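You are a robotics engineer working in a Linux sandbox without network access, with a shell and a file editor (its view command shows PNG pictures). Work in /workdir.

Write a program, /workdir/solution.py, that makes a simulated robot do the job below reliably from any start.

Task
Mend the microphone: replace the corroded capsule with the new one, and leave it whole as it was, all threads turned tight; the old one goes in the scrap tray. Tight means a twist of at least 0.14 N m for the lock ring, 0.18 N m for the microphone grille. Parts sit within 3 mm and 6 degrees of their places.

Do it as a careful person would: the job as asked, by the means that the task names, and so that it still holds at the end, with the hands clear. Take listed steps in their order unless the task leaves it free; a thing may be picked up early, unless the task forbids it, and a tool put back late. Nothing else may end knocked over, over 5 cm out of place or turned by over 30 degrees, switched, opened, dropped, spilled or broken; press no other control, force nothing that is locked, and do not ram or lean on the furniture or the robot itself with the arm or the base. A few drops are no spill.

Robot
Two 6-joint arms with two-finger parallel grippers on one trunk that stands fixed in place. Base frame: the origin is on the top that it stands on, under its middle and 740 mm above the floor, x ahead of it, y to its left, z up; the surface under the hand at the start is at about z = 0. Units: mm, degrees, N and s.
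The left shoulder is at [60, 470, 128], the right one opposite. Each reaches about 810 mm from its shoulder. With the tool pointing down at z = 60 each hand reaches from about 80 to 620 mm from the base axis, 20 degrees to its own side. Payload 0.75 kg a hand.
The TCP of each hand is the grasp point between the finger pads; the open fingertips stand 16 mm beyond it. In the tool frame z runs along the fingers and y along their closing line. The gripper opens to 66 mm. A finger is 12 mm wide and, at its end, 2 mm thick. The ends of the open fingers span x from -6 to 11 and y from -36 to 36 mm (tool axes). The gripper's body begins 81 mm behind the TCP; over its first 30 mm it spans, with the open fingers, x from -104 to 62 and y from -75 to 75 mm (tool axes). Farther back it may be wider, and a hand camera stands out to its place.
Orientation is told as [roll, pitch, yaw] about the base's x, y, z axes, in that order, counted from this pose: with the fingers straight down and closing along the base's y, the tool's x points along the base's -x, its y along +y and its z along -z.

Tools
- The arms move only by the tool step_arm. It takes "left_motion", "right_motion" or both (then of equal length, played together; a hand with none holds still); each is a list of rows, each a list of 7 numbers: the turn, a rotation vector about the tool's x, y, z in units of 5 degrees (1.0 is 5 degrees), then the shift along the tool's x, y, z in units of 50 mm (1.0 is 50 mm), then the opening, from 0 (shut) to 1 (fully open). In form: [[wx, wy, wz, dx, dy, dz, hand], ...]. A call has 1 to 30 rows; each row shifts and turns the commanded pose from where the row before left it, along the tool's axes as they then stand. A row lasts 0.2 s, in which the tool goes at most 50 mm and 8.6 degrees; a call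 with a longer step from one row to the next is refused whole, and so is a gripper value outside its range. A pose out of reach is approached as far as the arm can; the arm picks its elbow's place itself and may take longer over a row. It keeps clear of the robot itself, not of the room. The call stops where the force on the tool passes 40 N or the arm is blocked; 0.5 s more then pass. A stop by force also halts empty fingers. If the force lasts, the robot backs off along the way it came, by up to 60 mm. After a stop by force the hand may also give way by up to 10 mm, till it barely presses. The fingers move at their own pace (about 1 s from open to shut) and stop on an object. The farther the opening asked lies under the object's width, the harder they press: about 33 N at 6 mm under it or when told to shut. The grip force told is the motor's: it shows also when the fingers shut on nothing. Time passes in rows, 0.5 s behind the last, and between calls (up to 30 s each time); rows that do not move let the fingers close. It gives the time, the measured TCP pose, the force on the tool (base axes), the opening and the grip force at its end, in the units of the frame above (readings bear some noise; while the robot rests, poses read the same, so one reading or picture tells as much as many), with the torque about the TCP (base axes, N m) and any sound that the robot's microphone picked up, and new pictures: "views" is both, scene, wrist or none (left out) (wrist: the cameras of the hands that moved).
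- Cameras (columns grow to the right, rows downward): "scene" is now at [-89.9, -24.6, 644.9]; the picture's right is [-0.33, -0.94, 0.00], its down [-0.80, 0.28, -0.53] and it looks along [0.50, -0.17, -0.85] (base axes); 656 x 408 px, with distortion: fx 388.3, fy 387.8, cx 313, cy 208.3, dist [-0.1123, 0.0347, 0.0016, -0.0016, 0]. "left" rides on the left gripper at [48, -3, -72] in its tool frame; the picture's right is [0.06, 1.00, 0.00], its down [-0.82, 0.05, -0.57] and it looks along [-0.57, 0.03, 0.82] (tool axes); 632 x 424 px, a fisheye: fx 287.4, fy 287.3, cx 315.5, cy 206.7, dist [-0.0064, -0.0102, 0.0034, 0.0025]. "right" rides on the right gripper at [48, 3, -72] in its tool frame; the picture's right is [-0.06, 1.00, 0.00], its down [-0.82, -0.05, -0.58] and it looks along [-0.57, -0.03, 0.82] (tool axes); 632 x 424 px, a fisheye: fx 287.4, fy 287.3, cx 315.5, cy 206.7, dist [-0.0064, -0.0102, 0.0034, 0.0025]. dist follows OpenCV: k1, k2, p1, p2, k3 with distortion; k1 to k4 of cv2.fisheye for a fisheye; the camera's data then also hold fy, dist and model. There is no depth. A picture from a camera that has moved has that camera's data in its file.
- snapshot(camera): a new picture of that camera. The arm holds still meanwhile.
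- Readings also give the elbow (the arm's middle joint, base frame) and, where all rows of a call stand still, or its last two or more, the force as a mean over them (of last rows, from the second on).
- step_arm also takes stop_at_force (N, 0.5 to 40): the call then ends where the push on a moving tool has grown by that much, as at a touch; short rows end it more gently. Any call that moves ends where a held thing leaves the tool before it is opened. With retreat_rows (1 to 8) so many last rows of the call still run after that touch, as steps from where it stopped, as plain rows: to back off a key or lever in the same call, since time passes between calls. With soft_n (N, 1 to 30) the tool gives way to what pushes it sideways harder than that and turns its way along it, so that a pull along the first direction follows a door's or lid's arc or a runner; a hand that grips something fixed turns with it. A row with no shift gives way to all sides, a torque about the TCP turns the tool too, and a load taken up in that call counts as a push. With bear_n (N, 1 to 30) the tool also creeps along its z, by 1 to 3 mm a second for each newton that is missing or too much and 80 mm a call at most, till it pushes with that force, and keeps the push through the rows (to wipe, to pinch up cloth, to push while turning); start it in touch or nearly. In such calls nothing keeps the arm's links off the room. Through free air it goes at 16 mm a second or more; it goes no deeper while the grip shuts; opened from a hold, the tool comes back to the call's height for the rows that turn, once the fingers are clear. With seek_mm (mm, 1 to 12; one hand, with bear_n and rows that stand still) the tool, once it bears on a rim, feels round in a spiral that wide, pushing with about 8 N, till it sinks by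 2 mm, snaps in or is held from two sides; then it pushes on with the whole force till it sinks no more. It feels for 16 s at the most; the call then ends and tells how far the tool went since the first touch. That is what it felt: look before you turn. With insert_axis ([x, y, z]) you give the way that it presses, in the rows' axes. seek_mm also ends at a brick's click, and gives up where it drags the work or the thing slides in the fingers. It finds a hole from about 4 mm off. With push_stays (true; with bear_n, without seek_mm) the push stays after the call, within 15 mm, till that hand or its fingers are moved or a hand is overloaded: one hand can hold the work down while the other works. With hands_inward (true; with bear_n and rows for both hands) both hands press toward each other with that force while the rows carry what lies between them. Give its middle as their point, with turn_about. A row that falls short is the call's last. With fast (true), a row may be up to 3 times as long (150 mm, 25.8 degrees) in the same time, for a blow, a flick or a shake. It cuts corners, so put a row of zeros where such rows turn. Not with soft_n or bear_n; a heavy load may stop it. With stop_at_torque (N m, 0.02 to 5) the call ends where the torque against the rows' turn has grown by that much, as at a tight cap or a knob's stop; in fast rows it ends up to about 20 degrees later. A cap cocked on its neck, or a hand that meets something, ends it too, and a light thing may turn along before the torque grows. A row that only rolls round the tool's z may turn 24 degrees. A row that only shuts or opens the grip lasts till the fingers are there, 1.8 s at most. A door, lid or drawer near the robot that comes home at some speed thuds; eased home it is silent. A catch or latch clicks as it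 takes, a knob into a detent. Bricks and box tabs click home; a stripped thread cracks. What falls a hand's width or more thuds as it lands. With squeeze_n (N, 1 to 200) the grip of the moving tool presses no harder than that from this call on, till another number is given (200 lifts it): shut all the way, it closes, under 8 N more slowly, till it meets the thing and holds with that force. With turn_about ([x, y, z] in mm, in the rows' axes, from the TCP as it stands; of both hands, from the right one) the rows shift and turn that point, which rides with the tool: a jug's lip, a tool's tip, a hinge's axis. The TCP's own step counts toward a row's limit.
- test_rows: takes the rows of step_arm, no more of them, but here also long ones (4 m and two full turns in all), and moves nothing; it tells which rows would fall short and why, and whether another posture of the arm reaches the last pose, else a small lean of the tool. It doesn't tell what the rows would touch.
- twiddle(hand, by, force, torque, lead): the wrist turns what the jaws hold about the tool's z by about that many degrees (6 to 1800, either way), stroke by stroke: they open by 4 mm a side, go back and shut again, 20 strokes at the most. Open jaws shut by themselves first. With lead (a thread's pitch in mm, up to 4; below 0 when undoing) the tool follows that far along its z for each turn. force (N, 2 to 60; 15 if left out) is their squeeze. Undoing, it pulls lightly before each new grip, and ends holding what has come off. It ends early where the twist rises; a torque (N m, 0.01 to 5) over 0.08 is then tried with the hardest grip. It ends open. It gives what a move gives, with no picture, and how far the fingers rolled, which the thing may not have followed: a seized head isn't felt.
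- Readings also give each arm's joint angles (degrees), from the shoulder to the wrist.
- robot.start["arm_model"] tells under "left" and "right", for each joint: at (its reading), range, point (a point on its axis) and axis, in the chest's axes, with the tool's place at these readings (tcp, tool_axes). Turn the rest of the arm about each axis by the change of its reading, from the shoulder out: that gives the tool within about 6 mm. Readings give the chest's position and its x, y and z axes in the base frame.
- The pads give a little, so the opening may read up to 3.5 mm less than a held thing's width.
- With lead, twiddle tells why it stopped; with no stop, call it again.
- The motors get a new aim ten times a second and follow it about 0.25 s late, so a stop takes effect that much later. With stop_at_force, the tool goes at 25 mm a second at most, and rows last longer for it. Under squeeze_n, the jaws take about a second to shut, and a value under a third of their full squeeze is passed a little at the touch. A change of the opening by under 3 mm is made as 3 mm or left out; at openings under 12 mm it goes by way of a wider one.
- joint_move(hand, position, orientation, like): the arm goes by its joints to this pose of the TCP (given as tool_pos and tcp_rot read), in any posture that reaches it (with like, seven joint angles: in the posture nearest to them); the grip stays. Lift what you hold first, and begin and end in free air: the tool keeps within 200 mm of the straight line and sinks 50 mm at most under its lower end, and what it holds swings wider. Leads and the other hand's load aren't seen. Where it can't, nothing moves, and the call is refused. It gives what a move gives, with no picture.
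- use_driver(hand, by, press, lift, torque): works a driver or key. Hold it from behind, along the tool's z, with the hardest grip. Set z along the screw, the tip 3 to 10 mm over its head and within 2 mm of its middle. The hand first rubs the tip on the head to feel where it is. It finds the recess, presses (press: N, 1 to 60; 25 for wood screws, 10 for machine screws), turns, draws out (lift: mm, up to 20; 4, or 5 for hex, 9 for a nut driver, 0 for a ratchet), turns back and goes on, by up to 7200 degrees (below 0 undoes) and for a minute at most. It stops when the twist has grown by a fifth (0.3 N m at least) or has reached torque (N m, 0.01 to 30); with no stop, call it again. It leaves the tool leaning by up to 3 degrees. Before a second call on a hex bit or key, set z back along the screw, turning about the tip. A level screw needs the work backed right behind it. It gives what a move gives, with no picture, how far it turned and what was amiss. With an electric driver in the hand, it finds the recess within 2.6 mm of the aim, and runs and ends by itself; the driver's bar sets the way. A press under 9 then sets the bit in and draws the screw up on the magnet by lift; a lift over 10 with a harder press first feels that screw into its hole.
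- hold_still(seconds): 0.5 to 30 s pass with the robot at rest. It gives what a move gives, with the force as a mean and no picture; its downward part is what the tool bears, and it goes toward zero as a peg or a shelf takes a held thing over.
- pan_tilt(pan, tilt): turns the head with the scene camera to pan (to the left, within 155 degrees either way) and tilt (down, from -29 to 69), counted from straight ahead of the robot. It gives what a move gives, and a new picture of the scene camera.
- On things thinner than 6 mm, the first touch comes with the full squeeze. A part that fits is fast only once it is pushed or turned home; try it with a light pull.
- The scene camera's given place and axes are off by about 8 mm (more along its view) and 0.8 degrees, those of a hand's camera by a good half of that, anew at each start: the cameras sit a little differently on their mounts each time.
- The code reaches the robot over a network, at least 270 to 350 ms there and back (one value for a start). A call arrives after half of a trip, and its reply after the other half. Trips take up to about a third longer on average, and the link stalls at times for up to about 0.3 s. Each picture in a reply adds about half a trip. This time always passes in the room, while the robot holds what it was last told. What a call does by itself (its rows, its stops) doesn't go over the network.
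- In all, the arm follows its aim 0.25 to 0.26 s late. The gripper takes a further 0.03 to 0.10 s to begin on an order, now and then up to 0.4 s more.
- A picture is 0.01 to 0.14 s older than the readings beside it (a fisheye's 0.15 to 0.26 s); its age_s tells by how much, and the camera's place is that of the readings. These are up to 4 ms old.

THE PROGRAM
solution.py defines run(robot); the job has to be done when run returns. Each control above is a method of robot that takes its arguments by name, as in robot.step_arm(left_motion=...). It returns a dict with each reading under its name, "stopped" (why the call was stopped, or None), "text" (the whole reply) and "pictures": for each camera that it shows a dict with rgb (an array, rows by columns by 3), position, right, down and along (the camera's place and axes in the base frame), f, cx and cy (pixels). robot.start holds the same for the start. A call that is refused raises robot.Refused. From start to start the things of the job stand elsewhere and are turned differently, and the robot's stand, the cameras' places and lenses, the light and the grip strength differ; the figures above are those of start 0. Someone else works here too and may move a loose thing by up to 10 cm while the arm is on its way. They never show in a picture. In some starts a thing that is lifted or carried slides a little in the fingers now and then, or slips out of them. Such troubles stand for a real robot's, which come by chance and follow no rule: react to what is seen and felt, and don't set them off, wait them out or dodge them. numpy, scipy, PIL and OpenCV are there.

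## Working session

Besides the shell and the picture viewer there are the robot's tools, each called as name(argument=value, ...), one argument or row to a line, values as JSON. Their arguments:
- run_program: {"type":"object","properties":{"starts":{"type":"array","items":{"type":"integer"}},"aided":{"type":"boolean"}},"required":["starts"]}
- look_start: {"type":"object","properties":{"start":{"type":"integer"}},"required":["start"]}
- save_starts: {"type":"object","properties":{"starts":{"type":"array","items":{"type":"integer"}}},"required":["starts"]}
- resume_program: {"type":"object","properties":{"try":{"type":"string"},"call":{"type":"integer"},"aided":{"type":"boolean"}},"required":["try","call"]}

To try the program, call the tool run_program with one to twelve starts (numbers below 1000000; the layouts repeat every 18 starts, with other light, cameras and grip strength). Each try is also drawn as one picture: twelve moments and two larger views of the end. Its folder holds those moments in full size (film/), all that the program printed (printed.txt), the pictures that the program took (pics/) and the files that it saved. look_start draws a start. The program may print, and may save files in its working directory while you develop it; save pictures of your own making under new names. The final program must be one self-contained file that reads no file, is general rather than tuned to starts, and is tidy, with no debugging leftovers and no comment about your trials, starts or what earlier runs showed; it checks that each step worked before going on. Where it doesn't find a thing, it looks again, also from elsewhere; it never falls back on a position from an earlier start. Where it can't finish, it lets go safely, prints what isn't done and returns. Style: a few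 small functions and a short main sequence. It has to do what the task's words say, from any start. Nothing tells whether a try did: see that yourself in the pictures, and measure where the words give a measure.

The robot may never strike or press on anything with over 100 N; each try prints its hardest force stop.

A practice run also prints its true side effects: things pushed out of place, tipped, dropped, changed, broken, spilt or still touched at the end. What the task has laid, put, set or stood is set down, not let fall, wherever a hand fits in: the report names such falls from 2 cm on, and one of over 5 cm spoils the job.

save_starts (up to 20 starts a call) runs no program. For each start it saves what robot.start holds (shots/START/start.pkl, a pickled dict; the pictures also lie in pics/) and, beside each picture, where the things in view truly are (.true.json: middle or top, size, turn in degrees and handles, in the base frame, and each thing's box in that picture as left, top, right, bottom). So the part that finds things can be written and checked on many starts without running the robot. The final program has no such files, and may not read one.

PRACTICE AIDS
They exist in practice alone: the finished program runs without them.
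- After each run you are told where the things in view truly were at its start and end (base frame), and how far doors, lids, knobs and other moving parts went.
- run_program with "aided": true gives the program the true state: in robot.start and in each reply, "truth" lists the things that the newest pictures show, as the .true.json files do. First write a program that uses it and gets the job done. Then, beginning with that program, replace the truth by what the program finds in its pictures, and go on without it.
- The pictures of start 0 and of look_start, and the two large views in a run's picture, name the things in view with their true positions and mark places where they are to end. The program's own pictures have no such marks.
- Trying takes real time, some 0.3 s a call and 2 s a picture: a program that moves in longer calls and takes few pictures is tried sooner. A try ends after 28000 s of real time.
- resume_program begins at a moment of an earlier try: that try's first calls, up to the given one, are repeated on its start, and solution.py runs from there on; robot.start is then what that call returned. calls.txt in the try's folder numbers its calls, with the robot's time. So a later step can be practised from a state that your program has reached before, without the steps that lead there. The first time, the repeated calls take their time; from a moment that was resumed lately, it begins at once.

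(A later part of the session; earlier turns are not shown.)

```bash
cd /workdir && wc -l src/* && cat src/f_job.py
```

```text
  114 src/a_geometry.py
  207 src/b_arms.py
  125 src/c_calibration.py
  256 src/d_vision.py
  229 src/e_bench.py
  433 src/f_job.py
    6 src/head.txt
 1370 total
# ---------------------------------------------------------------- taking and putting

SLANTS = (0, -15, -30, -45)


def hand_points(opening):
    """Points on the outside of a hand, in its tool's axes."""
    fingers = [(x, side * (opening / 2 + 3 + 35 * t), 16 - 97 * t)
               for t in np.linspace(0, 1, 6) for x in (-6 - 10 * t, 11 + 10 * t) for side in (-1, 1)]
    body = [(x, y, z) for x in np.linspace(-104, 62, 8) for y in np.linspace(-75, 75, 7) for z in (-81, -120)
            if np.hypot(x, y) < 112]
    return np.vstack([fingers, body, [(70, 0, -65)], circle(45, -170, 8), circle(45, -220, 8)])


class Grasp(NamedTuple):
    """A held part's foot and axis in the tool's axes, and what the jaws read on it."""
    foot: np.ndarray
    axis: np.ndarray
    width: float


def slanted(part, slant):
    """The grasp round a part's side in which its top leans toward the camera by an angle."""
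    axis = np.array([np.sin(np.radians(slant)), 0, -np.cos(np.radians(slant))])
    return Grasp([0, 0, 9] - axis * (part.hold - 9), axis, part.width)


def grasps(part, before, after):
    """Grasps, best first, that serve to bring a part from one tilt to another."""
    for extra, sign in product((*SLANTS, 30, 45) if before == after else (0,), (1, -1) if before == 90 else (1,)):
        yield slanted(part, sign * ((before + after) / 2 + extra))
    if before == after == 90 and part.height < 50:
        yield from (Grasp(np.array([0, -sign * part.height / 2, 9]), np.array([0, sign, 0.0]), part.height - 2) for sign in (1, -1))


def hand_for(bench, arm, part, grasp, foot, axis, like=None):
    """The easiest hand pose that has a held part at a place."""
    middle, options = foot + axis * part.height / 2, []
    steep = 0.97 if part.pitch and apart(foot, bench.mic) < 20 else 0.55
    for spin in range(0, 360, 10):
        axes = frame_of(axis) @ turn(UP * spin) @ frame_of(grasp.axis).T
        if axes[2, 2] < -steep and abs(axes[2, 1]) < (part.radius - 8) / 35:
            p = foot - axes @ grasp.foot
            gap = bench.clearance(part, middle, p + hand_points(grasp.width + 18) @ axes.T)
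            away = np.linalg.norm(turn_of((arm.down(p, 0) if like is None else like).T @ axes))
            if gap > (6 if like is None else 1):
                options.append((away + (10 * max(0, 20 - gap) + 100 * abs(axes[2, 1])) * (like is None), p, axes))
    for _, p, axes in sorted(options, key=lambda option: option[0]):
        if all(arm.solve(at, axes, 36 if like is None else 22) is not None for at in (p, level(p, max(SAFE, p[2] + HOVER)))):
            return p, axes
    raise Setback(f"no hand pose suits the {part.name}")


def suits(bench, arm, part, grasp, foot, axis):
    with suppress(Setback):
        return hand_for(bench, arm, part, grasp, foot, axis)


def rests(bench, arm, part, spots, tilt):
    """Ways to set a part down at some spots: upright, or else so that it can be righted from there."""
    for spot in spots:
        if tilt == 0:
            yield spot, UP
        elif tilt == 180 and suits(bench, arm, part, slanted(part, 135), spot + UP * part.height, -UP):
            yield spot + UP * part.height, -UP
        for heading in (0, 30, -30, 60, -60, 90, -90) * (tilt == 90):
            axis = turn(UP * (arm.bearing(spot) + heading)) @ [-1.0, 0, 0]
            foot = spot + UP * part.radius - axis * part.height / 2
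            if suits(bench, arm, part, slanted(part, 45), foot, axis):
                yield foot, axis


def carries(bench, part, goal):
    """Carries that bring a part toward standing at a goal, best first: arm, grasp and the places it may go to."""
    arms = [part.holder] if part.holder else bench.nearest_arms(part.foot)
    tilt, takers = 90 - 90 * round(part.axis[2]), []
    if not (tilt or part.holder or part.askew):
        yield from ((arm, slanted(part, slant), [(goal, UP)]) for slant in SLANTS for arm in arms)
        arms = bench.nearest_arms(goal)
        takers = arms[:1]
    for after, arm in product(sorted({max(tilt - 90, 0), tilt}), arms):
        spots = [spot for spot in bench.free_spots({arm, *takers}, part, part.foot)
                 if all(any(suits(bench, taker, part, slanted(part, slant), spot, UP) for slant in SLANTS) for taker in takers)]
        for grasp in [part.grasp] if part.holder else grasps(part, tilt, after):
            yield arm, grasp, rests(bench, arm, part, spots, after)


def plan_carry(bench, part, goal):
    """The best carry that a hand can do; each second pick that fails moves on to another arm or grasp."""
    plans, choice = {}, part.misses // 2
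    for arm, grasp, places in carries(bench, part, goal):
        if (arm, *grasp.axis) not in plans and (part.holder or suits(bench, arm, part, grasp, part.foot, part.axis)):
            if place := next((place for place in places if suits(bench, arm, part, grasp, *place)), None):
                plans[arm, *grasp.axis] = arm, grasp, *place
            if len(plans) > choice:
                break
    if not plans:
        part.known, part.misses = False, part.misses + 1
        raise Setback(f"no hand can get at the {part.name}")
    return list(plans.values())[choice % len(plans)]


def hover(p, axes, at_mic):
    """The place to look from before a hand goes down; a slanted one draws back to see the microphone's foot."""
    return p + UP * HOVER - level(axes[:, 2], 0) * (p[2] + HOVER) * at_mic


def close_on(arm, part, squeeze):
    """Shut the fingers on a part; gives how much wider than its grasp they stay."""
    excess = arm.grip(0, squeeze_n=squeeze) - part.grasp.width
    show(arm, 'closed on ' + part.name)  # dbg
    if not -part.give() < excess < 5:
        raise Setback(f"the fingers missed the {part.name}")
    return excess


def grip_true(arm, part):
    """Grip a part across two of its flats and without squashing it, if a few tries allow."""
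    flat = part.flat * (part.grasp.axis[2] < -0.99)
    for _ in range(3):
        if -3 < close_on(arm, part, part.squeeze) < (1 if flat else 5):
            return
        arm.grip(part.grasp.width + 12)
        arm.roll(-np.copysign(flat / 4, arm.twist()))
    close_on(arm, part, part.squeeze)


def pick(bench, arm, part, grasp):
    """Take a part from the bench or off the microphone."""
    p, axes = hand_for(bench, arm, part, grasp, part.foot, part.axis)
    arm.opening, part.grasp, part.known, part.misses = min(1.0, (grasp.width + 20) / 66), grasp, False, part.misses + 1
    arm.travel(hover(p, axes, part.mounted), axes)
    (bench.sight_mounted if part.mounted else bench.sight_part)(arm.look(), part)
    p, axes = hand_for(bench, arm, part, grasp, part.foot, part.axis, like=axes)
    half = part.height / 2 if part.axis[2] else part.radius
    p[2] += max(0, part.middle()[2] - half + 2.5 - (p + hand_points(grasp.width) @ axes.T)[:, 2].min())
    arm.settle(level(p, part.middle()[2] + half + 22), axes, 2.0)
    if not arm.descend(p, axes, 16.0):
        raise Setback(f"the hand met something on its way to the {part.name}")
    if part.mounted and part.pitch:
        unscrew(bench, arm, part)
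    else:
        arm.settle(p, axes, 0.8, 8)
        grip_true(arm, part)
        p, axes = arm.pose()
        foot = axes.T @ (part.foot - p)
        axis = axes.T @ part.axis
        foot[1], axis[1] = grasp.foot[1], grasp.axis[1]
        part.grasp = Grasp(foot, unit(axis), grasp.width)
    part.holder, part.misses = arm, 0
    part.laid = part.inspected = False
    if part.mounted:
        part.mounted = False
        arm.rise(bench.mic_top() + 6 + part.hold, 14.0)


def sight_held(view, part):
    """Check that a part is still in the fingers, and measure a ring that has slid in them."""
    (p, axes), grasp = view.tool, part.grasp
    if part.holder.width() < grasp.width - part.give() - 1:
        part.foot, part.holder = level(p, 0), None
        raise Setback(f"the {part.name} slipped out")
    ways = np.r_[np.c_[axes.T, np.zeros((3, 3))], [[0, 0, 0, *axes[:, 1]]]]
    quality, foot, axis = fit_round([view], part.marks(), view.in_hand(grasp.foot), axes @ grasp.axis, ways, (12, 6, 3, 2))
    foot, axis = axes.T @ (foot - p), axes.T @ axis
    dbg('   in hand', part.name, round(quality, 2), 'shift', foot - grasp.foot, 'pitch', np.degrees(np.arcsin(np.cross(grasp.axis, axis)[1])).round(1), truth_in_hand(view, part))  # dbg
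    if len(part.marks()) > 1 and quality > 0.65:
        part.grasp = Grasp(foot, axis, grasp.width)


def lower(arm, p, axes, rise, within):
    """Ease a held part down from a height, and anew a little aside while it catches; gives how far above its place it stays."""
    for aside in product((0, 2, -2), (0, 2, -2), (0,)):
        at = p + aside
        arm.settle(at + UP * rise, axes, within, 10)
        show(arm, 'entry')  # dbg
        with suppress(Setback):
            if arm.descend(at + UP * 2, axes, 6.0):
                arm.move(at - UP / 2, axes, 4.0)
        show(arm, f'lowered {arm.pose()[0][2] - p[2]:.1f}')  # dbg
        if arm.pose()[0][2] < p[2] + 6:
            break
    return arm.pose()[0][2] - p[2]


def hook_on(bench, arm, part, axes):
    """Hook a soft sock over the capsule's edge, swing it upright and let it slide down between the fingers."""
    for aside, above, lean in ((5, 9, 18), (5, -1, 18), (-2, -2.5, 10), (-1, -7, 0)):
        leant = turn(axes[:, 1] * -lean) @ axes
        p = level(bench.mic, bench.mic_top() + above) + np.cross(UP, axes[:, 1]) * aside - leant @ part.grasp.foot
        if above > 0:
            arm.settle(p, leant, 0.6, 10)
        else:
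            with suppress(Setback):
                arm.move(p, leant, 3.0)
                arm.learn_sag()
    show(arm, 'hooked')  # dbg
    arm.grip(part.width + 6)


def smooth_down(bench, part):
    """Pinch a part that hangs on the microphone and stroke it down, from another side each time, till it is seen to sit."""
    arm, p = bench.nearest_arms(bench.mic)[0], level(bench.mic, part.seat + part.hold)
    bench.use(arm)
    for twist in (90, 0, 45, -45):
        axes, arm.opening = arm.down(p, twist), 1.0
        arm.travel(p + UP * HOVER, axes)
        arm.settle(p + UP * 38, axes, 2.0)
        with suppress(Setback):
            if arm.descend(p + UP * 10, axes, 15.0):
                arm.settle(p + UP * 10, axes, 1.0)
                arm.grip(0, squeeze_n=1)
                arm.move(p, axes, 3.0)
                show(arm, 'stroked')  # dbg
                arm.grip(part.width + 6)
        arm.grip(66)
        arm.rise(p[2] + HOVER)
        if bench.sight_mounted(arm.look(), part):
            return True
    return False


def put(bench, part, foot, axis):
    """Set a held part down, on the microphone or elsewhere, and see that it is there."""
    arm, on_mic, righted = part.holder, apart(foot, bench.mic) < 20, part.axis[2] < 0.9 < axis[2]
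    p, axes = hand_for(bench, arm, part, part.grasp, foot, axis)
    arm.travel(hover(p, axes, on_mic), axes)
    view = arm.look()
    sight_held(view, part)
    if on_mic:
        bench.sight_mic(view, (12, 6, 3, 2))
        foot = level(bench.mic, foot[2])
    elif bench.in_tray(foot):
        bench.sight_tray(view)
    p, axes = hand_for(bench, arm, part, part.grasp, foot, axis, like=axes)
    if on_mic and part.soft:
        hook_on(bench, arm, part, axes)
    elif on_mic and lower(arm, p, axes, bench.mic_top() + 7 - foot[2], 0.6) > part.leeway:
        raise Setback(f"the {part.name} doesn't go onto the microphone")
    elif not on_mic and lower(arm, p, axes, 12, 3.0) > 15:
        bench.room[apart(BENCH, foot) < 30], bench.in_doubt = 0, True
        raise Setback(f"something lies under the {part.name}")
    arm.grip(part.grasp.width + 20)
    part.foot, part.axis, part.mounted, part.holder, part.askew, part.laid = foot, axis, on_mic, None, False, True
    if on_mic and part.pitch:
        screw(bench, arm, part)
    arm.rise(p[2] + HOVER)
    if on_mic and axes[2, 2] > -0.97:
        arm.move(hover(p, axes, on_mic), axes, 25.0)
    if not on_mic:
        bench.sight_part(arm.look(), part)
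    elif not (smooth_down(bench, part) if part.soft else bench.sight_mounted(arm.look(), part)):
        raise Setback(f"the {part.name} isn't seated")
    part.known = not righted


# ---------------------------------------------------------------- threads

def regrip(bench, arm, part, back, squeeze):
    """Let go, roll back by as many whole flats as an angle holds, and take the part again at its very middle.

    The hand then bears down a little, so that the microphone keeps its footing.
    """
    rise = np.clip(THREAD - part.wound, 0, THREAD) / 360 * part.pitch
    arm.grip(part.width + 17)
    arm.roll(int(back / part.flat) * part.flat)
    bench.sight_mic(arm.look())
    arm.settle(level(bench.mic, part.seat + rise + part.hold), arm.down(bench.mic), 0.6, 12)
    close_on(arm, part, squeeze)
    p, axes = arm.pose()
    arm.move(p - UP * 1.5, axes)


def wind(arm, part, angle, **options):
    """Turn a held part clockwise, keeping count of how far down its thread it is; True if the twist stopped it."""
    before = arm.twist()
    stopped = arm.roll(-angle, **options)["stopped"]
    part.wound = max(part.wound + before - arm.twist(), 0)
    show(arm, f'wound {part.wound:.0f}')  # dbg
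    return bool(stopped)


def comes_off(bench, arm, part):
    """Lift a part a little; if the microphone rises with it, set that down again."""
    close_on(arm, part, part.squeeze)
    p, axes = level(bench.mic, arm.pose()[0][2]), arm.down(bench.mic)
    arm.move(p + UP * 14, axes, 4.0)
    raised = fit_round([arm.look()], FOOT, bench.mic, ways=np.eye(6)[:3])[1][2]
    show(arm, f'pulled, foot at {raised:.1f}')  # dbg
    if raised < 2.5:
        arm.learn_sag()
        return True
    arm.move(p, axes, 4.0)
    part.wound = 180
    return False


def unscrew(bench, arm, part):
    """Undo a part stroke by stroke till it lifts off and the microphone stays standing."""
    for stroke in range(8):
        regrip(bench, arm, part, -168 - arm.twist(), LIGHT if stroke else part.squeeze)
        if part.wound:
            if stroke == 0:
                wind(arm, part, -50, step=10)
            wind(arm, part, arm.twist() - 166, step=16, squeeze_n=LIGHT)
        if not part.wound and comes_off(bench, arm, part):
            return
    raise Unfinished(f"the {part.name} doesn't come off")


def tighten(bench, arm, part, idle):
    """Turn on in small steps with a firm grip; True if the twist shows the thread to be tight."""
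    regrip(bench, arm, part, 90 * (arm.twist() < -135), part.squeeze)
    for _ in range(9):
        arm.roll(-3)
        twist = arm.read("ft_torque")[2] - idle
        show(arm, f'tighten {twist:.2f}')  # dbg
        if twist > part.twist + 0.18:
            break
    return twist > part.twist + 0.1


def screw(bench, arm, part):
    """Run a part down its thread with a light grip, then make it tight; one that binds early is not forced."""
    idle = []
    arm.settle(level(part.foot, part.foot[2] + part.hold), arm.down(bench.mic), 2.5)
    for _ in range(9):
        squeeze, step, limit = (MEDIUM, 8, 0.12) if part.wound > THREAD - 380 else (LIGHT, 12, 0.2)
        regrip(bench, arm, part, 168 - arm.twist(), squeeze)
        if not wind(arm, part, arm.twist() + 162, rise=-part.pitch - 1.5, step=step, stop_at_torque=limit):
            idle.append(arm.read("ft_torque")[2])
        elif part.wound > THREAD - 280 and tighten(bench, arm, part, np.median(idle or [0.1])):
            arm.grip(part.width + 17)
            return
    raise Setback(f"the {part.name} doesn't run down its thread")


# ---------------------------------------------------------------- the job

def locate(bench, part):
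    """Make sure of where a part is, with empty hands open; what isn't known is looked for."""
    if part.holder:
        with suppress(Setback):
            sight_held(part.holder.look(), part)
    for arm in bench.arms:
        if arm is not part.holder and arm.opening * 66 < part.width:
            arm.grip(part.width + 20)
        if apart(arm.pose()[0], bench.mic) < 30:
            arm.rise(SAFE, 14.0)
    if bench.in_doubt:
        bench.look_again(SURVEY[:3])
    if part.lost() and apart(part.foot, bench.mic) > 40:
        bench.inspect(part, part.foot)
    if part.lost():
        bench.search(part)
    if part.lost():
        with suppress(Setback):
            smooth_down(bench, part)
    if part.lost():
        bench.search(part)
    if part.lost():
        raise Unfinished(f"the {part.name} can't be found")
    if part.mounted:
        part.foot = level(bench.mic, part.seat)


def bring(bench, part, goal, there):
    """Carry a part toward the place that goal() gives till it is seen to be there(), looking anew after each setback."""
    setback = None
    for tries_left in range(14, -1, -1):
        try:
            locate(bench, part)
            if part.known and there():
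                return
            if not tries_left:
                break
            arm, grasp, foot, axis = plan_carry(bench, part, goal())
            dbg('CARRY', part.name, arm.side, 'end' if abs(grasp.axis[1]) > 0.5 else round(np.degrees(np.arctan2(grasp.axis[0], -grasp.axis[2]))), part.foot, part.axis, '->', foot, axis)  # dbg
            if not part.holder:
                bench.use(arm)
                pick(bench, arm, part, grasp)
            put(bench, part, foot, axis)
        except Setback as error:
            setback = error
            dbg('SETBACK', setback)  # dbg
            for arm in bench.arms: show(arm, 'setback')  # dbg
    raise Unfinished(f"the {part.name} can't be brought to its place: {setback}")


def park(bench, part):
    bring(bench, part, lambda: next(bench.free_spots(bench.nearest_arms(bench.mic)[:1], part, bench.mic)),
          lambda: not (part.mounted or part.askew))


def scrap(bench, part):
    """One that has fallen into the tray is taken up again and set down, if a hand can get at it."""
    bring(bench, part, lambda: level(bench.tray, TRAY_FLOOR), lambda: bench.in_tray(part.middle()) and (part.laid or part.misses > 1))


def mount(bench, part):
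    bring(bench, part, lambda: level(bench.mic, part.seat + 3.2 * part.pitch), lambda: part.mounted)


def withdraw(bench):
    """Set down what is still held, and take the hands away."""
    for part in bench.parts:
        if part.holder:
            with suppress(Unfinished):
                park(bench, part)
    for arm in bench.arms:
        with suppress(Setback):
            arm.grip(66)
            arm.rise(SAFE)
    with suppress(Setback):
        bench.use(None)


def run(robot):
    bench = Bench(robot)
    grille, foam, ring, old, new = bench.parts
    try:
        bench.start()
        for part in (grille, foam, ring):
            park(bench, part)
        scrap(bench, old)
        for part in (new, ring, foam, grille):
            mount(bench, part)
        bench.in_doubt, old.known = True, False
        scrap(bench, old)
        print("Done: the new capsule is in, both threads are tight and the old capsule is in the scrap tray.")
    except (Unfinished, Setback, robot.Refused) as reason:
        print("Not done:", reason)
    withdraw(bench)
```

```bash
cd /workdir && cat src/e_bench.py
```

```text
# ---------------------------------------------------------------- what is where

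SURVEY = [(200, 220, 280, -90, 0, 0), (250, 170, 230, -20, -15, 0), (280, 170, 240, -165, -10, 0),
          (300, 290, 140, -130, 0, 0), (130, 290, 130, -70, -10, 0), (170, 200, 250, -90, -35, 0),
          (200, 190, 230, -90, 0, 25), (220, 250, 220, -90, 20, -25), (220, 230, 260, -120, -15, -20)]
SECOND_SURVEY = [(x + 50, y, z + 20, *angles) for x, y, z, *angles in SURVEY]
REST = (230, 330, 260, -70, 0, 0)
MAT_TOP, HOLDER_FLOOR, TRAY_FLOOR, SOCKET_TOP = 8.5, 11.0, 4.0, 120.0


class Unfinished(Exception):
    """The job can't be brought to its end."""


class Bench:
    """The arms, and what they have seen of the things on the bench."""

    def __init__(self, robot):
        self.link = Link(robot)
        self.arms = [Arm(self.link, side) for side in ("left", "right")]
        self.parts = make_parts()
        self.mic = self.tray = None
        self.in_doubt = True

    def play_both(self, rows, **options):
        count = max(1, *map(len, rows))
        rows = [own + [[0.0] * 6 + [arm.opening]] * (count - len(own)) for arm, own in zip(self.arms, rows)]
        for first in range(0, count, 30):
            reply = self.link.call("step_arm", left_motion=rows[0][first:first + 30], right_motion=rows[1][first:first + 30], **options)
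            if reply["stopped"]:
                for arm in self.arms:
                    arm.aim = arm.read_pose()
                break
        return reply

    def pose_both(self, x, y, z, yaw, lean, sway):
        goals = [arm.solve(np.array([x, y * arm.sign, z], float), pointing(yaw * arm.sign, lean, sway * arm.sign)) for arm in self.arms]
        self.play_both([[] if goal is None else arm.rows_to(goal) for arm, goal in zip(self.arms, goals)])

    def survey(self, poses):
        """Pictures from both hands at some mirrored poses."""
        views = []
        for pose in poses:
            self.pose_both(*pose)
            reply = self.play_both([[], []], views="wrist")
            views += [arm.view(reply) for arm in self.arms]
        self.pose_both(*REST)
        return views

    def start(self):
        views = self.survey(SURVEY)
        if not calibrate(self.arms, views):
            views += self.survey(SECOND_SURVEY)
            if not calibrate(self.arms, views):
                raise Unfinished("the hand cameras can't be calibrated")
        wood, mat = (4 * cv2.distanceTransform((share(views, colour, z) > 0.5).astype(np.uint8), cv2.DIST_L2, 5)
                     for colour, z in ((WOOD, 0), (MAT, MAT_TOP)))
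        self.room, self.floor = np.maximum(wood, mat), np.where(mat > wood, MAT_TOP, 0.0)
        self.parts[-1].foot, self.parts[-1].mounted = blobs(views, BRASS, 12, 22)[0][0], False
        self.place_fixtures(views)
        if self.in_doubt:
            self.look_again(SECOND_SURVEY[:3])
        if self.mic is None or self.tray is None:
            raise Unfinished("the microphone or the scrap tray can't be found")
        self.hide_others(views, None)
        self.first_views = views

    def place_fixtures(self, views):
        (mic, mic_score), (tray, tray_score) = blobs(views, GREY, 62, 8)[0], blobs(views, RED, 58, 12)[0]
        dbg('fixtures', mic, mic_score, tray, tray_score)  # dbg
        self.mic = mic if mic_score > 0.5 else self.mic
        self.tray = tray if tray_score > 0.35 else self.tray
        self.in_doubt = mic_score <= 0.5 or tray_score <= 0.35

    def use(self, arm):
        """Send the other arm out of the way."""
        for other in self.arms:
            p = np.array([REST[0], REST[1] * other.sign, REST[2]], float)
            if other is not arm and np.linalg.norm(other.pose()[0] - p) > 30:
                other.travel(p, pointing(REST[3] * other.sign))

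    def nearest_arms(self, p):
        return sorted(self.arms, key=lambda arm: apart(arm.points[0], p))

    def in_tray(self, p):
        return apart(p, self.tray) < 48

    def floors(self, p):
        """The heights that a thing near a place may rest on."""
        mat = float((self.floor[apart(BENCH, p) < 45] > 0).mean())
        return [TRAY_FLOOR] if self.in_tray(p) else [0] * (mat < 0.6) + [MAT_TOP, HOLDER_FLOOR] * (mat > 0.05)

    def mic_top(self):
        return max([SOCKET_TOP] + [part.seat + part.height + 4 * part.pitch for part in self.parts if part.mounted])

    def obstacles(self, but):
        """Upright cylinders that a hand has to keep clear of: place, radius and top."""
        loose = [(part.middle(), max(part.radius, part.height / 2), part.middle()[2] + part.height / 2 + 5)
                 for part in self.parts if part is not but and not part.mounted]
        return loose + BODY + [(self.mic, 27, self.mic_top()), (self.mic, 55, 14), (self.tray, 65, 30)]

    def clearance(self, part, place, points):
        """The gap between the points of a hand that works on a part at some place and everything else."""
        return min(np.maximum(apart(points, at) - radius, points[:, 2] - top).min()
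                   for at, radius, top in self.obstacles(part) if apart(at, place) > max(15, radius - 17))

    def free_spots(self, arms, part, near):
        """Bare, roomy places within the easy reach of some arms, those near to a point first."""
        cost = apart(BENCH, near) + 20 * np.clip(44 - self.room, 0, None) + np.clip(60 - self.room, 0, None)
        cost += 20 * np.clip(abs(BENCH[..., 0] - 195) - 105, 0, None)
        for arm in arms:
            reach = apart(BENCH, arm.points[0])
            cost += 20 * abs(reach - np.clip(reach, 250, 490 if len(arms) == 1 else 570))
        for at, radius, top in self.obstacles(part):
            cost += 10 * np.clip(radius + (120 if top > 100 else 65) - apart(BENCH, at), 0, None)
        worst = cost.min() + 400
        while cost.min() < worst:
            cell = np.unravel_index(cost.argmin(), cost.shape)
            cost[apart(BENCH, BENCH[cell]) < 45] = np.inf
            yield level(BENCH[cell], self.floor[cell])

    def sight_mic(self, view, reaches=(6, 3, 2)):
        quality, foot, _ = fit_round([view], FOOT, self.mic, reaches=reaches)
        dbg('   mic', foot[:2], 'moved', (foot - self.mic)[:2], round(quality, 2))  # dbg
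        if quality < 0.3:
            self.in_doubt = True
            raise Setback("the microphone isn't where it was")
        self.mic = foot

    def sight_mounted(self, view, part):
        """Check that a part is on the microphone; True if it is down on its seat."""
        self.sight_mic(view, (12, 6, 3, 2))
        part.foot, part.axis, part.mounted = level(self.mic, part.seat), UP, True
        ways = np.c_[[unit(np.cross(UP, part.foot - view.place)), UP], np.zeros((2, 3))]
        for rise in (0, 8, 16):
            quality, foot, _ = fit_round([view], part.marks(), part.foot + UP * rise, ways=ways, reaches=(6, 3, 2))
            score = likeness([view], part.skin, foot[None], UP)[0]
            dbg('   mounted', part.name, rise, 'likeness', round(score, 2), 'edges', round(quality, 2), foot - part.foot)  # dbg
            true = quality > part.crisp and apart(foot, self.mic) < 3 and foot[2] > part.seat - 4.5
            if score > part.alike and (true or part.soft):
                return true and foot[2] < part.seat + 4
        part.mounted = part.known = False
        raise Setback(f"the {part.name} isn't on the microphone")

    def sight_tray(self, view):
        floor = colours_at(view, np.array([self.tray + circle(radius, TRAY_FLOOR, 30) for radius in (20, 30)]))
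        dbg('   tray', (floor == RED).mean(), (floor < ORANGE).mean())  # dbg
        if (floor < ORANGE).mean() > 0.15:
            self.in_doubt = True
            raise Setback("the scrap tray isn't where it was")

    def sight_part(self, view, part):
        """Measure a loose part before or after a hand is on it, and check which way up it is."""
        self.hide_others([view], part)
        score, foot, axis = measure([view], part, part.middle(), part.axis, 14)
        flipped = measure([view], part, part.middle(), -part.axis, 14)[0] if round(part.axis[2]) else 0
        dbg('   part', part.name, 'score', round(score, 2), 'flipped', round(flipped, 2), foot, axis, 'moved', (foot - part.foot)[:2])  # dbg
        if score > max(part.plain, flipped - 0.2):
            part.foot, part.axis = foot, axis
        elif score < 0.4 * part.plain or part.axis[2] > 0.9 and not part.inspected:
            part.known = False
            raise Setback(f"the {part.name} isn't where it was")

    def hide_others(self, views, part):
        stem = [(22, 0), (22, SOCKET_TOP)]
        for view in views:
            for colour, shape, foot in ((GREY, FOOT[0][0], self.mic), (GREY, stem, self.mic), (BRASS, stem, self.mic), (GREY, MAST, 0 * UP)):
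                hide(view, colour, shape, foot)
            for other in self.parts:
                if other is not part:
                    hide(view, other.colour, other.profile, level(self.mic, other.seat) if other.mounted else other.foot, other.axis)

    def viewpoints(self, arm, part, near):
        """Three hand poses that show a place from different sides, as close to it as there is room."""
        poses = []
        for z, back in ((125, 0), (125, 70), (SAFE, 0), (SAFE, 110)):
            for axes in (arm.down(near, twist) for twist in range(-120, 121, 20)):
                p = level(near, z) + axes[:, 0] * back
                if self.clearance(part, near, p + hand_points(66) @ axes.T) > 15 and arm.solve(level(p, SAFE), axes) is not None:
                    poses.append((p, axes))
            if len(poses) > 4:
                break
        return poses[::max((len(poses) - 1) // 2, 1)][:3]

    def inspect(self, part, near):
        """Look closely for a part at a place; gives the best guess at how it rests, and notes one that is sure."""
        arm, views = self.nearest_arms(near)[0], []
        self.use(arm)
        for p, axes in self.viewpoints(arm, part, near):
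            arm.travel(p, axes)
            views.append(arm.look())
        self.hide_others(views, part)
        score, foot, axis = rest_pose(views, part, near, self.floors(near)) if views else (0, near, UP)
        dbg('   inspect', part.name, near, '->', round(score, 2), foot, axis)  # dbg
        if score > part.plain:
            part.rests(foot, axis)
        return score, foot, axis

    def look_again(self, poses):
        """Lift the hands and survey the bench, where things may have been moved."""
        for arm in self.arms:
            arm.rise(SAFE)
        self.use(None)
        views = self.survey(poses)
        self.place_fixtures(views)
        return views

    def search(self, part):
        """Look for a part anew: on the bench, on the microphone, or at last leaning on something."""
        guesses = [(0, None, None)]
        for poses, count in ((SURVEY[:3], 1), (SURVEY, 4)):
            views = self.look_again(poses)
            self.hide_others(views, part)
            for near, strength in blobs(views, part.colour, part.radius, part.height / 2, count, self.first_views[:len(views)]):
                dbg('   blob', near, strength)  # dbg
                guess = strength > 0.1 and self.inspect(part, near)
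                if part.known:
                    return
                guesses += [guess] if strength > 0.25 else []
            arm = self.nearest_arms(self.mic)[0]
            self.use(arm)
            arm.travel(level(self.mic, part.seat + part.hold + HOVER), arm.down(self.mic, 0))
            with suppress(Setback):
                return self.sight_mounted(arm.look(), part)
        score, foot, axis = best(guesses)
        if score > part.plain / 2:
            part.rests(foot, axis, askew=True)
```

```bash
cd /workdir && cat src/head.txt src/a_geometry.py src/b_arms.py
```

```text
"""Replace a microphone's corroded capsule.

The hand cameras are first calibrated on the bench's wood grain. Grille, foam sock and lock ring come off and are
parked, the old capsule goes to the scrap tray, and the new capsule and the parked parts go on in reverse order.
Each step is checked by sight or by feel; after a setback the part is looked for and the step is tried again.
"""
from contextlib import suppress
from dataclasses import dataclass
from itertools import product
from typing import NamedTuple

import cv2
import numpy as np
from scipy.optimize import least_squares
from scipy.spatial import cKDTree
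from scipy.spatial.transform import Rotation

UP = np.array([0.0, 0.0, 1.0])
JOINTS = [0, 1, 3, 4, 5, 6]
FINGERTIPS = np.array([[8.7, -32.6, 15.8], [8.7, 33.4, 15.8]])
SAFE, HOVER = 205.0, 66.0
LIGHT, MEDIUM = 6, 10
PLAY = np.array([0.08, 0.55, 0.42, 0.12, 0.2, 0.1])


# ---------------------------------------------------------------- geometry

def turn(vector):
    return Rotation.from_rotvec(vector, degrees=True).as_matrix()


def turn_of(matrix):
    return Rotation.from_matrix(matrix).as_rotvec(degrees=True)


def unit(v):
    return v / np.linalg.norm(v, axis=-1, keepdims=True)


def wrapped(angle):
    return (angle + 180) % 360 - 180


def apart(a, b):
    """Distance as seen from above."""
    return np.linalg.norm((a - b)[..., :2], axis=-1)


def level(p, z):
    return np.array([p[0], p[1], z], float)


def pointing(yaw, lean=0.0, sway=0.0):
    """Tool axes: fingers down, camera facing yaw, then leant ahead and swayed sideways."""
    return turn(UP * yaw) @ np.diag([-1.0, 1.0, -1.0]) @ turn([0, -lean, 0]) @ turn([sway, 0, 0])


def blur(image, sigma):
    return cv2.GaussianBlur(image, (0, 0), sigma)


class View:
    """A picture with its lens and the camera's place."""

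    def __init__(self, picture):
        self.lens = picture
        self.rgb = np.asarray(picture["rgb"])
        self.smooth = blur(self.rgb.astype(np.float32), 0.8)
        self.place = np.array(picture["position"], float)
        self.axes = Rotation.from_matrix(np.array([picture[k] for k in ("right", "down", "along")]).T).as_matrix()
        self.focal = np.array([picture["f"], picture.get("fy", picture["f"])])
        self.centre = np.array([picture["cx"], picture["cy"]])
        self.dist = np.array(picture.get("dist", np.zeros(5)), float)
        self.fisheye = picture.get("model") == "fisheye"

    def pixels(self, points):
        """Where points of the base frame show; far outside the picture if they don't."""
        x, y, z = np.moveaxis((points - self.place) @ self.axes, -1, 0)
        k, r = self.dist, np.hypot(x, y) + 1e-9
        t = np.arctan2(r, z)
        if self.fisheye:
            s = t * np.polyval([*k[3::-1], 1], t * t) / r
            uv = np.stack([x * s, y * s], -1)
        else:
            x, y = x / np.maximum(z, 1), y / np.maximum(z, 1)
            q = x * x + y * y
            s = np.polyval([k[4], k[1], k[0], 1], q)
            uv = np.stack([x * s + 2 * k[2] * x * y + k[3] * (q + 2 * x * x),
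                           y * s + 2 * k[3] * x * y + k[2] * (q + 2 * y * y)], -1)
        return np.where((t < 1.08)[..., None], uv * self.focal + self.centre, -1e3)

    def rays(self, pixels):
        d = (np.atleast_2d(pixels) - self.centre) / self.focal
        if self.fisheye:
            r = t = np.linalg.norm(d, axis=1) + 1e-9
            for _ in range(6):
                t = r / np.polyval([*self.dist[3::-1], 1], t * t)
            local = np.c_[d * (np.sin(t) / r)[:, None], np.cos(t)]
        else:
            d = cv2.undistortPoints(d[:, None], np.eye(3), self.dist)[:, 0]
            local = unit(np.c_[d, np.ones(len(d))])
        return local @ self.axes.T

    def on_level(self, pixels, z):
        rays = self.rays(pixels)
        return self.place + rays * ((z - self.place[2]) / rays[:, 2])[:, None]

    def in_hand(self, points):
        return self.tool[0] + points @ self.tool[1].T

    def sample(self, image, points):
        uv = self.pixels(points).astype(np.float32)
        return cv2.remap(image, uv[..., 0], uv[..., 1], cv2.INTER_LINEAR)


def level_grid(x0, x1, y0, y1, z, step=1.0):
    x, y = np.meshgrid(np.arange(x0, x1, step), np.arange(y0, y1, step), indexing="ij")
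    return np.dstack([x, y, np.full(x.shape, float(z))])


# ---------------------------------------------------------------- arms

class Setback(Exception):
    """A step went wrong; it may be tried again after a new look."""


class Arm:
    """One arm. Poses are true ones: the readings corrected by what calibrate() finds."""

    def __init__(self, link, side):
        self.link, self.side, self.sign = link, side, 1 if side == "left" else -1
        start = link.reading
        model = start["arm_model"][side]
        chest = np.array(start["chest position"])
        self.at = np.array(model["at"])[JOINTS]
        self.limits = np.array(model["range"])[JOINTS]
        self.points = np.array(model["point"])[JOINTS] + chest
        self.hinges = unit(np.array(model["axis"])[JOINTS])
        self.home = np.array(model["tcp"]) + chest, Rotation.from_matrix(np.array(model["tool_axes"]).T).as_matrix()
        self.offsets = np.zeros(6)
        view, (p, axes) = View(start["pictures"][side]), self.read_pose()
        self.mount = axes.T @ (view.place - p), axes.T @ view.axes
        self.aim = p, axes
        self.sag = self.lag = np.zeros(6)
        self.opening = 1.0

    def read(self, name):
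        return np.array(self.link.reading[f"{self.side}_{name}"])

    def read_pose(self):
        return self.read("tool_pos"), Rotation.from_euler("xyz", self.read("tcp_rot"), degrees=True).as_matrix() @ pointing(0)

    def forward(self, q, with_slopes=False):
        axes, shift, points, hinges = np.eye(3), np.zeros(3), [], []
        for point, hinge, step in zip(self.points, self.hinges, turn(self.hinges * (q - self.at)[:, None])):
            points.append(axes @ point + shift)
            hinges.append(axes @ hinge)
            shift, axes = shift + axes @ (point - step @ point), axes @ step
        p, axes = axes @ self.home[0] + shift, axes @ self.home[1]
        if with_slopes:
            return p, axes, np.c_[np.radians(np.cross(hinges, p - np.array(points))), hinges].T
        return p, axes

    def inverse(self, p, axes, q):
        """Joint angles near q for a pose, or None if it is out of reach."""
        for _ in range(60):
            at, facing, slopes = self.forward(q, True)
            miss = np.r_[p - at, turn_of(axes @ facing.T)]
            if abs(miss).max() < 0.01:
                return q
            step = np.linalg.solve(slopes.T @ slopes + 1e-4 * np.eye(6), slopes.T @ miss)
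            q = q + step * min(1, 15 / abs(step).max())
        return None

    def joints(self):
        rough = self.read("joint angles")[JOINTS]
        fine = self.inverse(*self.read_pose(), rough)
        return rough if fine is None else fine

    def pose(self):
        return self.forward(self.joints() + self.offsets)

    def place_camera(self, view):
        p, axes = self.forward(view.joints + self.offsets)
        view.place, view.axes = p + axes @ self.mount[0], axes @ self.mount[1]
        view.tool = p, axes
        return view

    def view(self, reply):
        view = View(reply["pictures"][self.side])
        view.arm, view.joints = self, self.joints()
        return self.place_camera(view)

    def look(self):
        return self.view(self.play([[0.0] * 6 + [self.opening]], views="wrist"))

    def play(self, rows, **options):
        for first in range(0, len(rows), 30):
            reply = self.link.call("step_arm", **{self.side + "_motion": rows[first:first + 30]}, **options)
            if reply["stopped"]:
                self.aim = self.read_pose()
                break
        self.opening = rows[-1][6]
        return reply

    def solve(self, p, axes, bend=22):
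        """Joint angles for a pose, within the joints' ranges and with the elbow up and bent, or None."""
        bearing = self.bearing(p)
        twist = wrapped(np.degrees(np.arctan2(-axes[0, 1], axes[1, 1])) - bearing)
        q = self.inverse(p, axes, np.array([-self.sign * bearing, 10, 65, 0, 105, self.sign * twist]))
        if q is not None:
            q = wrapped(q - self.offsets)
            if (q > self.limits[:, 0] + [6, 6, bend, 6, 120, 3]).all() and (q < self.limits[:, 1] - 3).all():
                return q
        return None

    def bearing(self, p):
        """The direction from the shoulder to a point, as a yaw."""
        return np.degrees(np.arctan2(*(p - self.points[0])[1::-1]))

    def twist(self):
        """How far the hand is turned from the middle of its roll, anticlockwise from above."""
        return self.sign * self.joints()[5]

    def down(self, p, twist=None):
        return pointing(self.bearing(p) + (self.twist() if twist is None else twist) + self.sign * self.offsets[5])

    def rows_to(self, goal, pace=40.0):
        """Rows that take the commanded pose along a straight line to the pose of some joint angles."""
        (start, facing), end = self.aim, self.forward(goal)[0]
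        now = self.joints()
        count = int(max(np.linalg.norm(end - start) / pace, 1))
        while True:
            lead = turn_of(facing @ self.forward(now)[1].T)
            way = [turn(lead * (1 - t)) @ self.forward(now + t * (goal - now))[1] for t in np.linspace(0, 1, count + 1)]
            turns = np.array([turn_of(a.T @ b) for a, b in zip(way, way[1:])])
            excess = max(np.linalg.norm(turns, axis=1).max() / 8, np.linalg.norm(end - start) / count / pace)
            if excess <= 1:
                break
            count = int(count * excess) + 1
        self.aim = end, way[-1]
        return [[*(step / 5).tolist(), *(axes.T @ (end - start) / count / 50).tolist(), self.opening] for step, axes in zip(turns, way)]

    def move(self, p, axes, pace=40.0, goal=None):
        """One straight move that allows for the joints' friction and sag; gives how far it fell short."""
        now = self.joints()
        if goal is None:
            goal = self.inverse(p, axes, now + self.offsets)
            if goal is None:
                raise Setback("a place is out of reach")
            goal = goal - self.offsets
        if self.play(self.rows_to(goal + self.sag + PLAY * np.clip((goal - now) / 0.15, -1, 1), pace))["stopped"]:
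            raise Setback("a move was stopped: " + self.link.reading["stopped"])
        self.lag = goal - self.joints()
        return self.pose()[0] - p

    def learn_sag(self):
        self.sag = np.clip(self.sag + 0.7 * self.lag, -3, 3)

    def settle(self, p, axes, within=0.7, tries=6):
        """Close in on a pose, in free air."""
        for _ in range(tries):
            at, facing = self.pose()
            if apart(at, p) < within and abs(at[2] - p[2]) < within + 1.5 and np.linalg.norm(turn_of(facing @ axes.T)) < within + 0.2:
                return
            self.move(p, axes, 25.0)
            self.learn_sag()

    def descend(self, p, axes, step=12.0):
        """Go straight down in short steps; False as soon as something holds the hand up."""
        top = self.pose()[0][2]
        for z in np.linspace(top, p[2], int(abs(top - p[2]) / step) + 2)[1:]:
            short = self.move(level(p, z), axes, 8.0)[2]
            if short > 8 or short > 2.5 and self.read("wrist_force")[2] > 9:
                return False
            self.learn_sag()
        return True

    def rise(self, z, step=200.0):
        p, axes = self.pose()
        if p[2] < z - 3:
            for height in np.linspace(p[2], z, int((z - p[2]) / step) + 2)[1:]:
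                self.move(level(p, height), axes, min(step, 25.0))
                self.learn_sag()

    def travel(self, p, axes):
        """Go to a pose by way of a height that clears everything."""
        over = level(p, max(p[2], SAFE))
        goal = self.solve(over, axes)
        if goal is None:
            raise Setback("a place is out of reach")
        if apart(self.pose()[0], p) > 25 or abs(goal - self.joints()).max() > 30:
            self.rise(SAFE)
            self.move(over, axes, goal=goal)
            self.learn_sag()
        if np.linalg.norm(self.pose()[0] - p) > 6:
            self.move(p, axes, 25.0)
            self.learn_sag()

    def roll(self, angle, rise=0.0, step=22.0, **options):
        """Turn the hand anticlockwise, as seen from above, about its own axis."""
        count = int(abs(angle) / step) + 1
        p, axes = self.aim
        self.aim = p - axes[:, 2] * rise, axes @ turn([0, 0, -angle])
        return self.play([[0.0, 0.0, -angle / count / 5, 0.0, 0.0, -rise / count / 50, self.opening]] * count, **options)

    def grip(self, width, **options):
        self.play([[0.0] * 6 + [float(np.clip(width / 66, 0, 1))]], **options)
        return self.width()

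    def width(self):
        return float(self.read("width"))


class Link:
    """The robot, with its newest readings kept."""

    def __init__(self, robot):
        self.robot, self.reading = robot, robot.start

    def call(self, name, **arguments):
        reply = getattr(self.robot, name)(**arguments)
        if "left_tool_pos" in reply:
            self.reading = reply
        return reply
```

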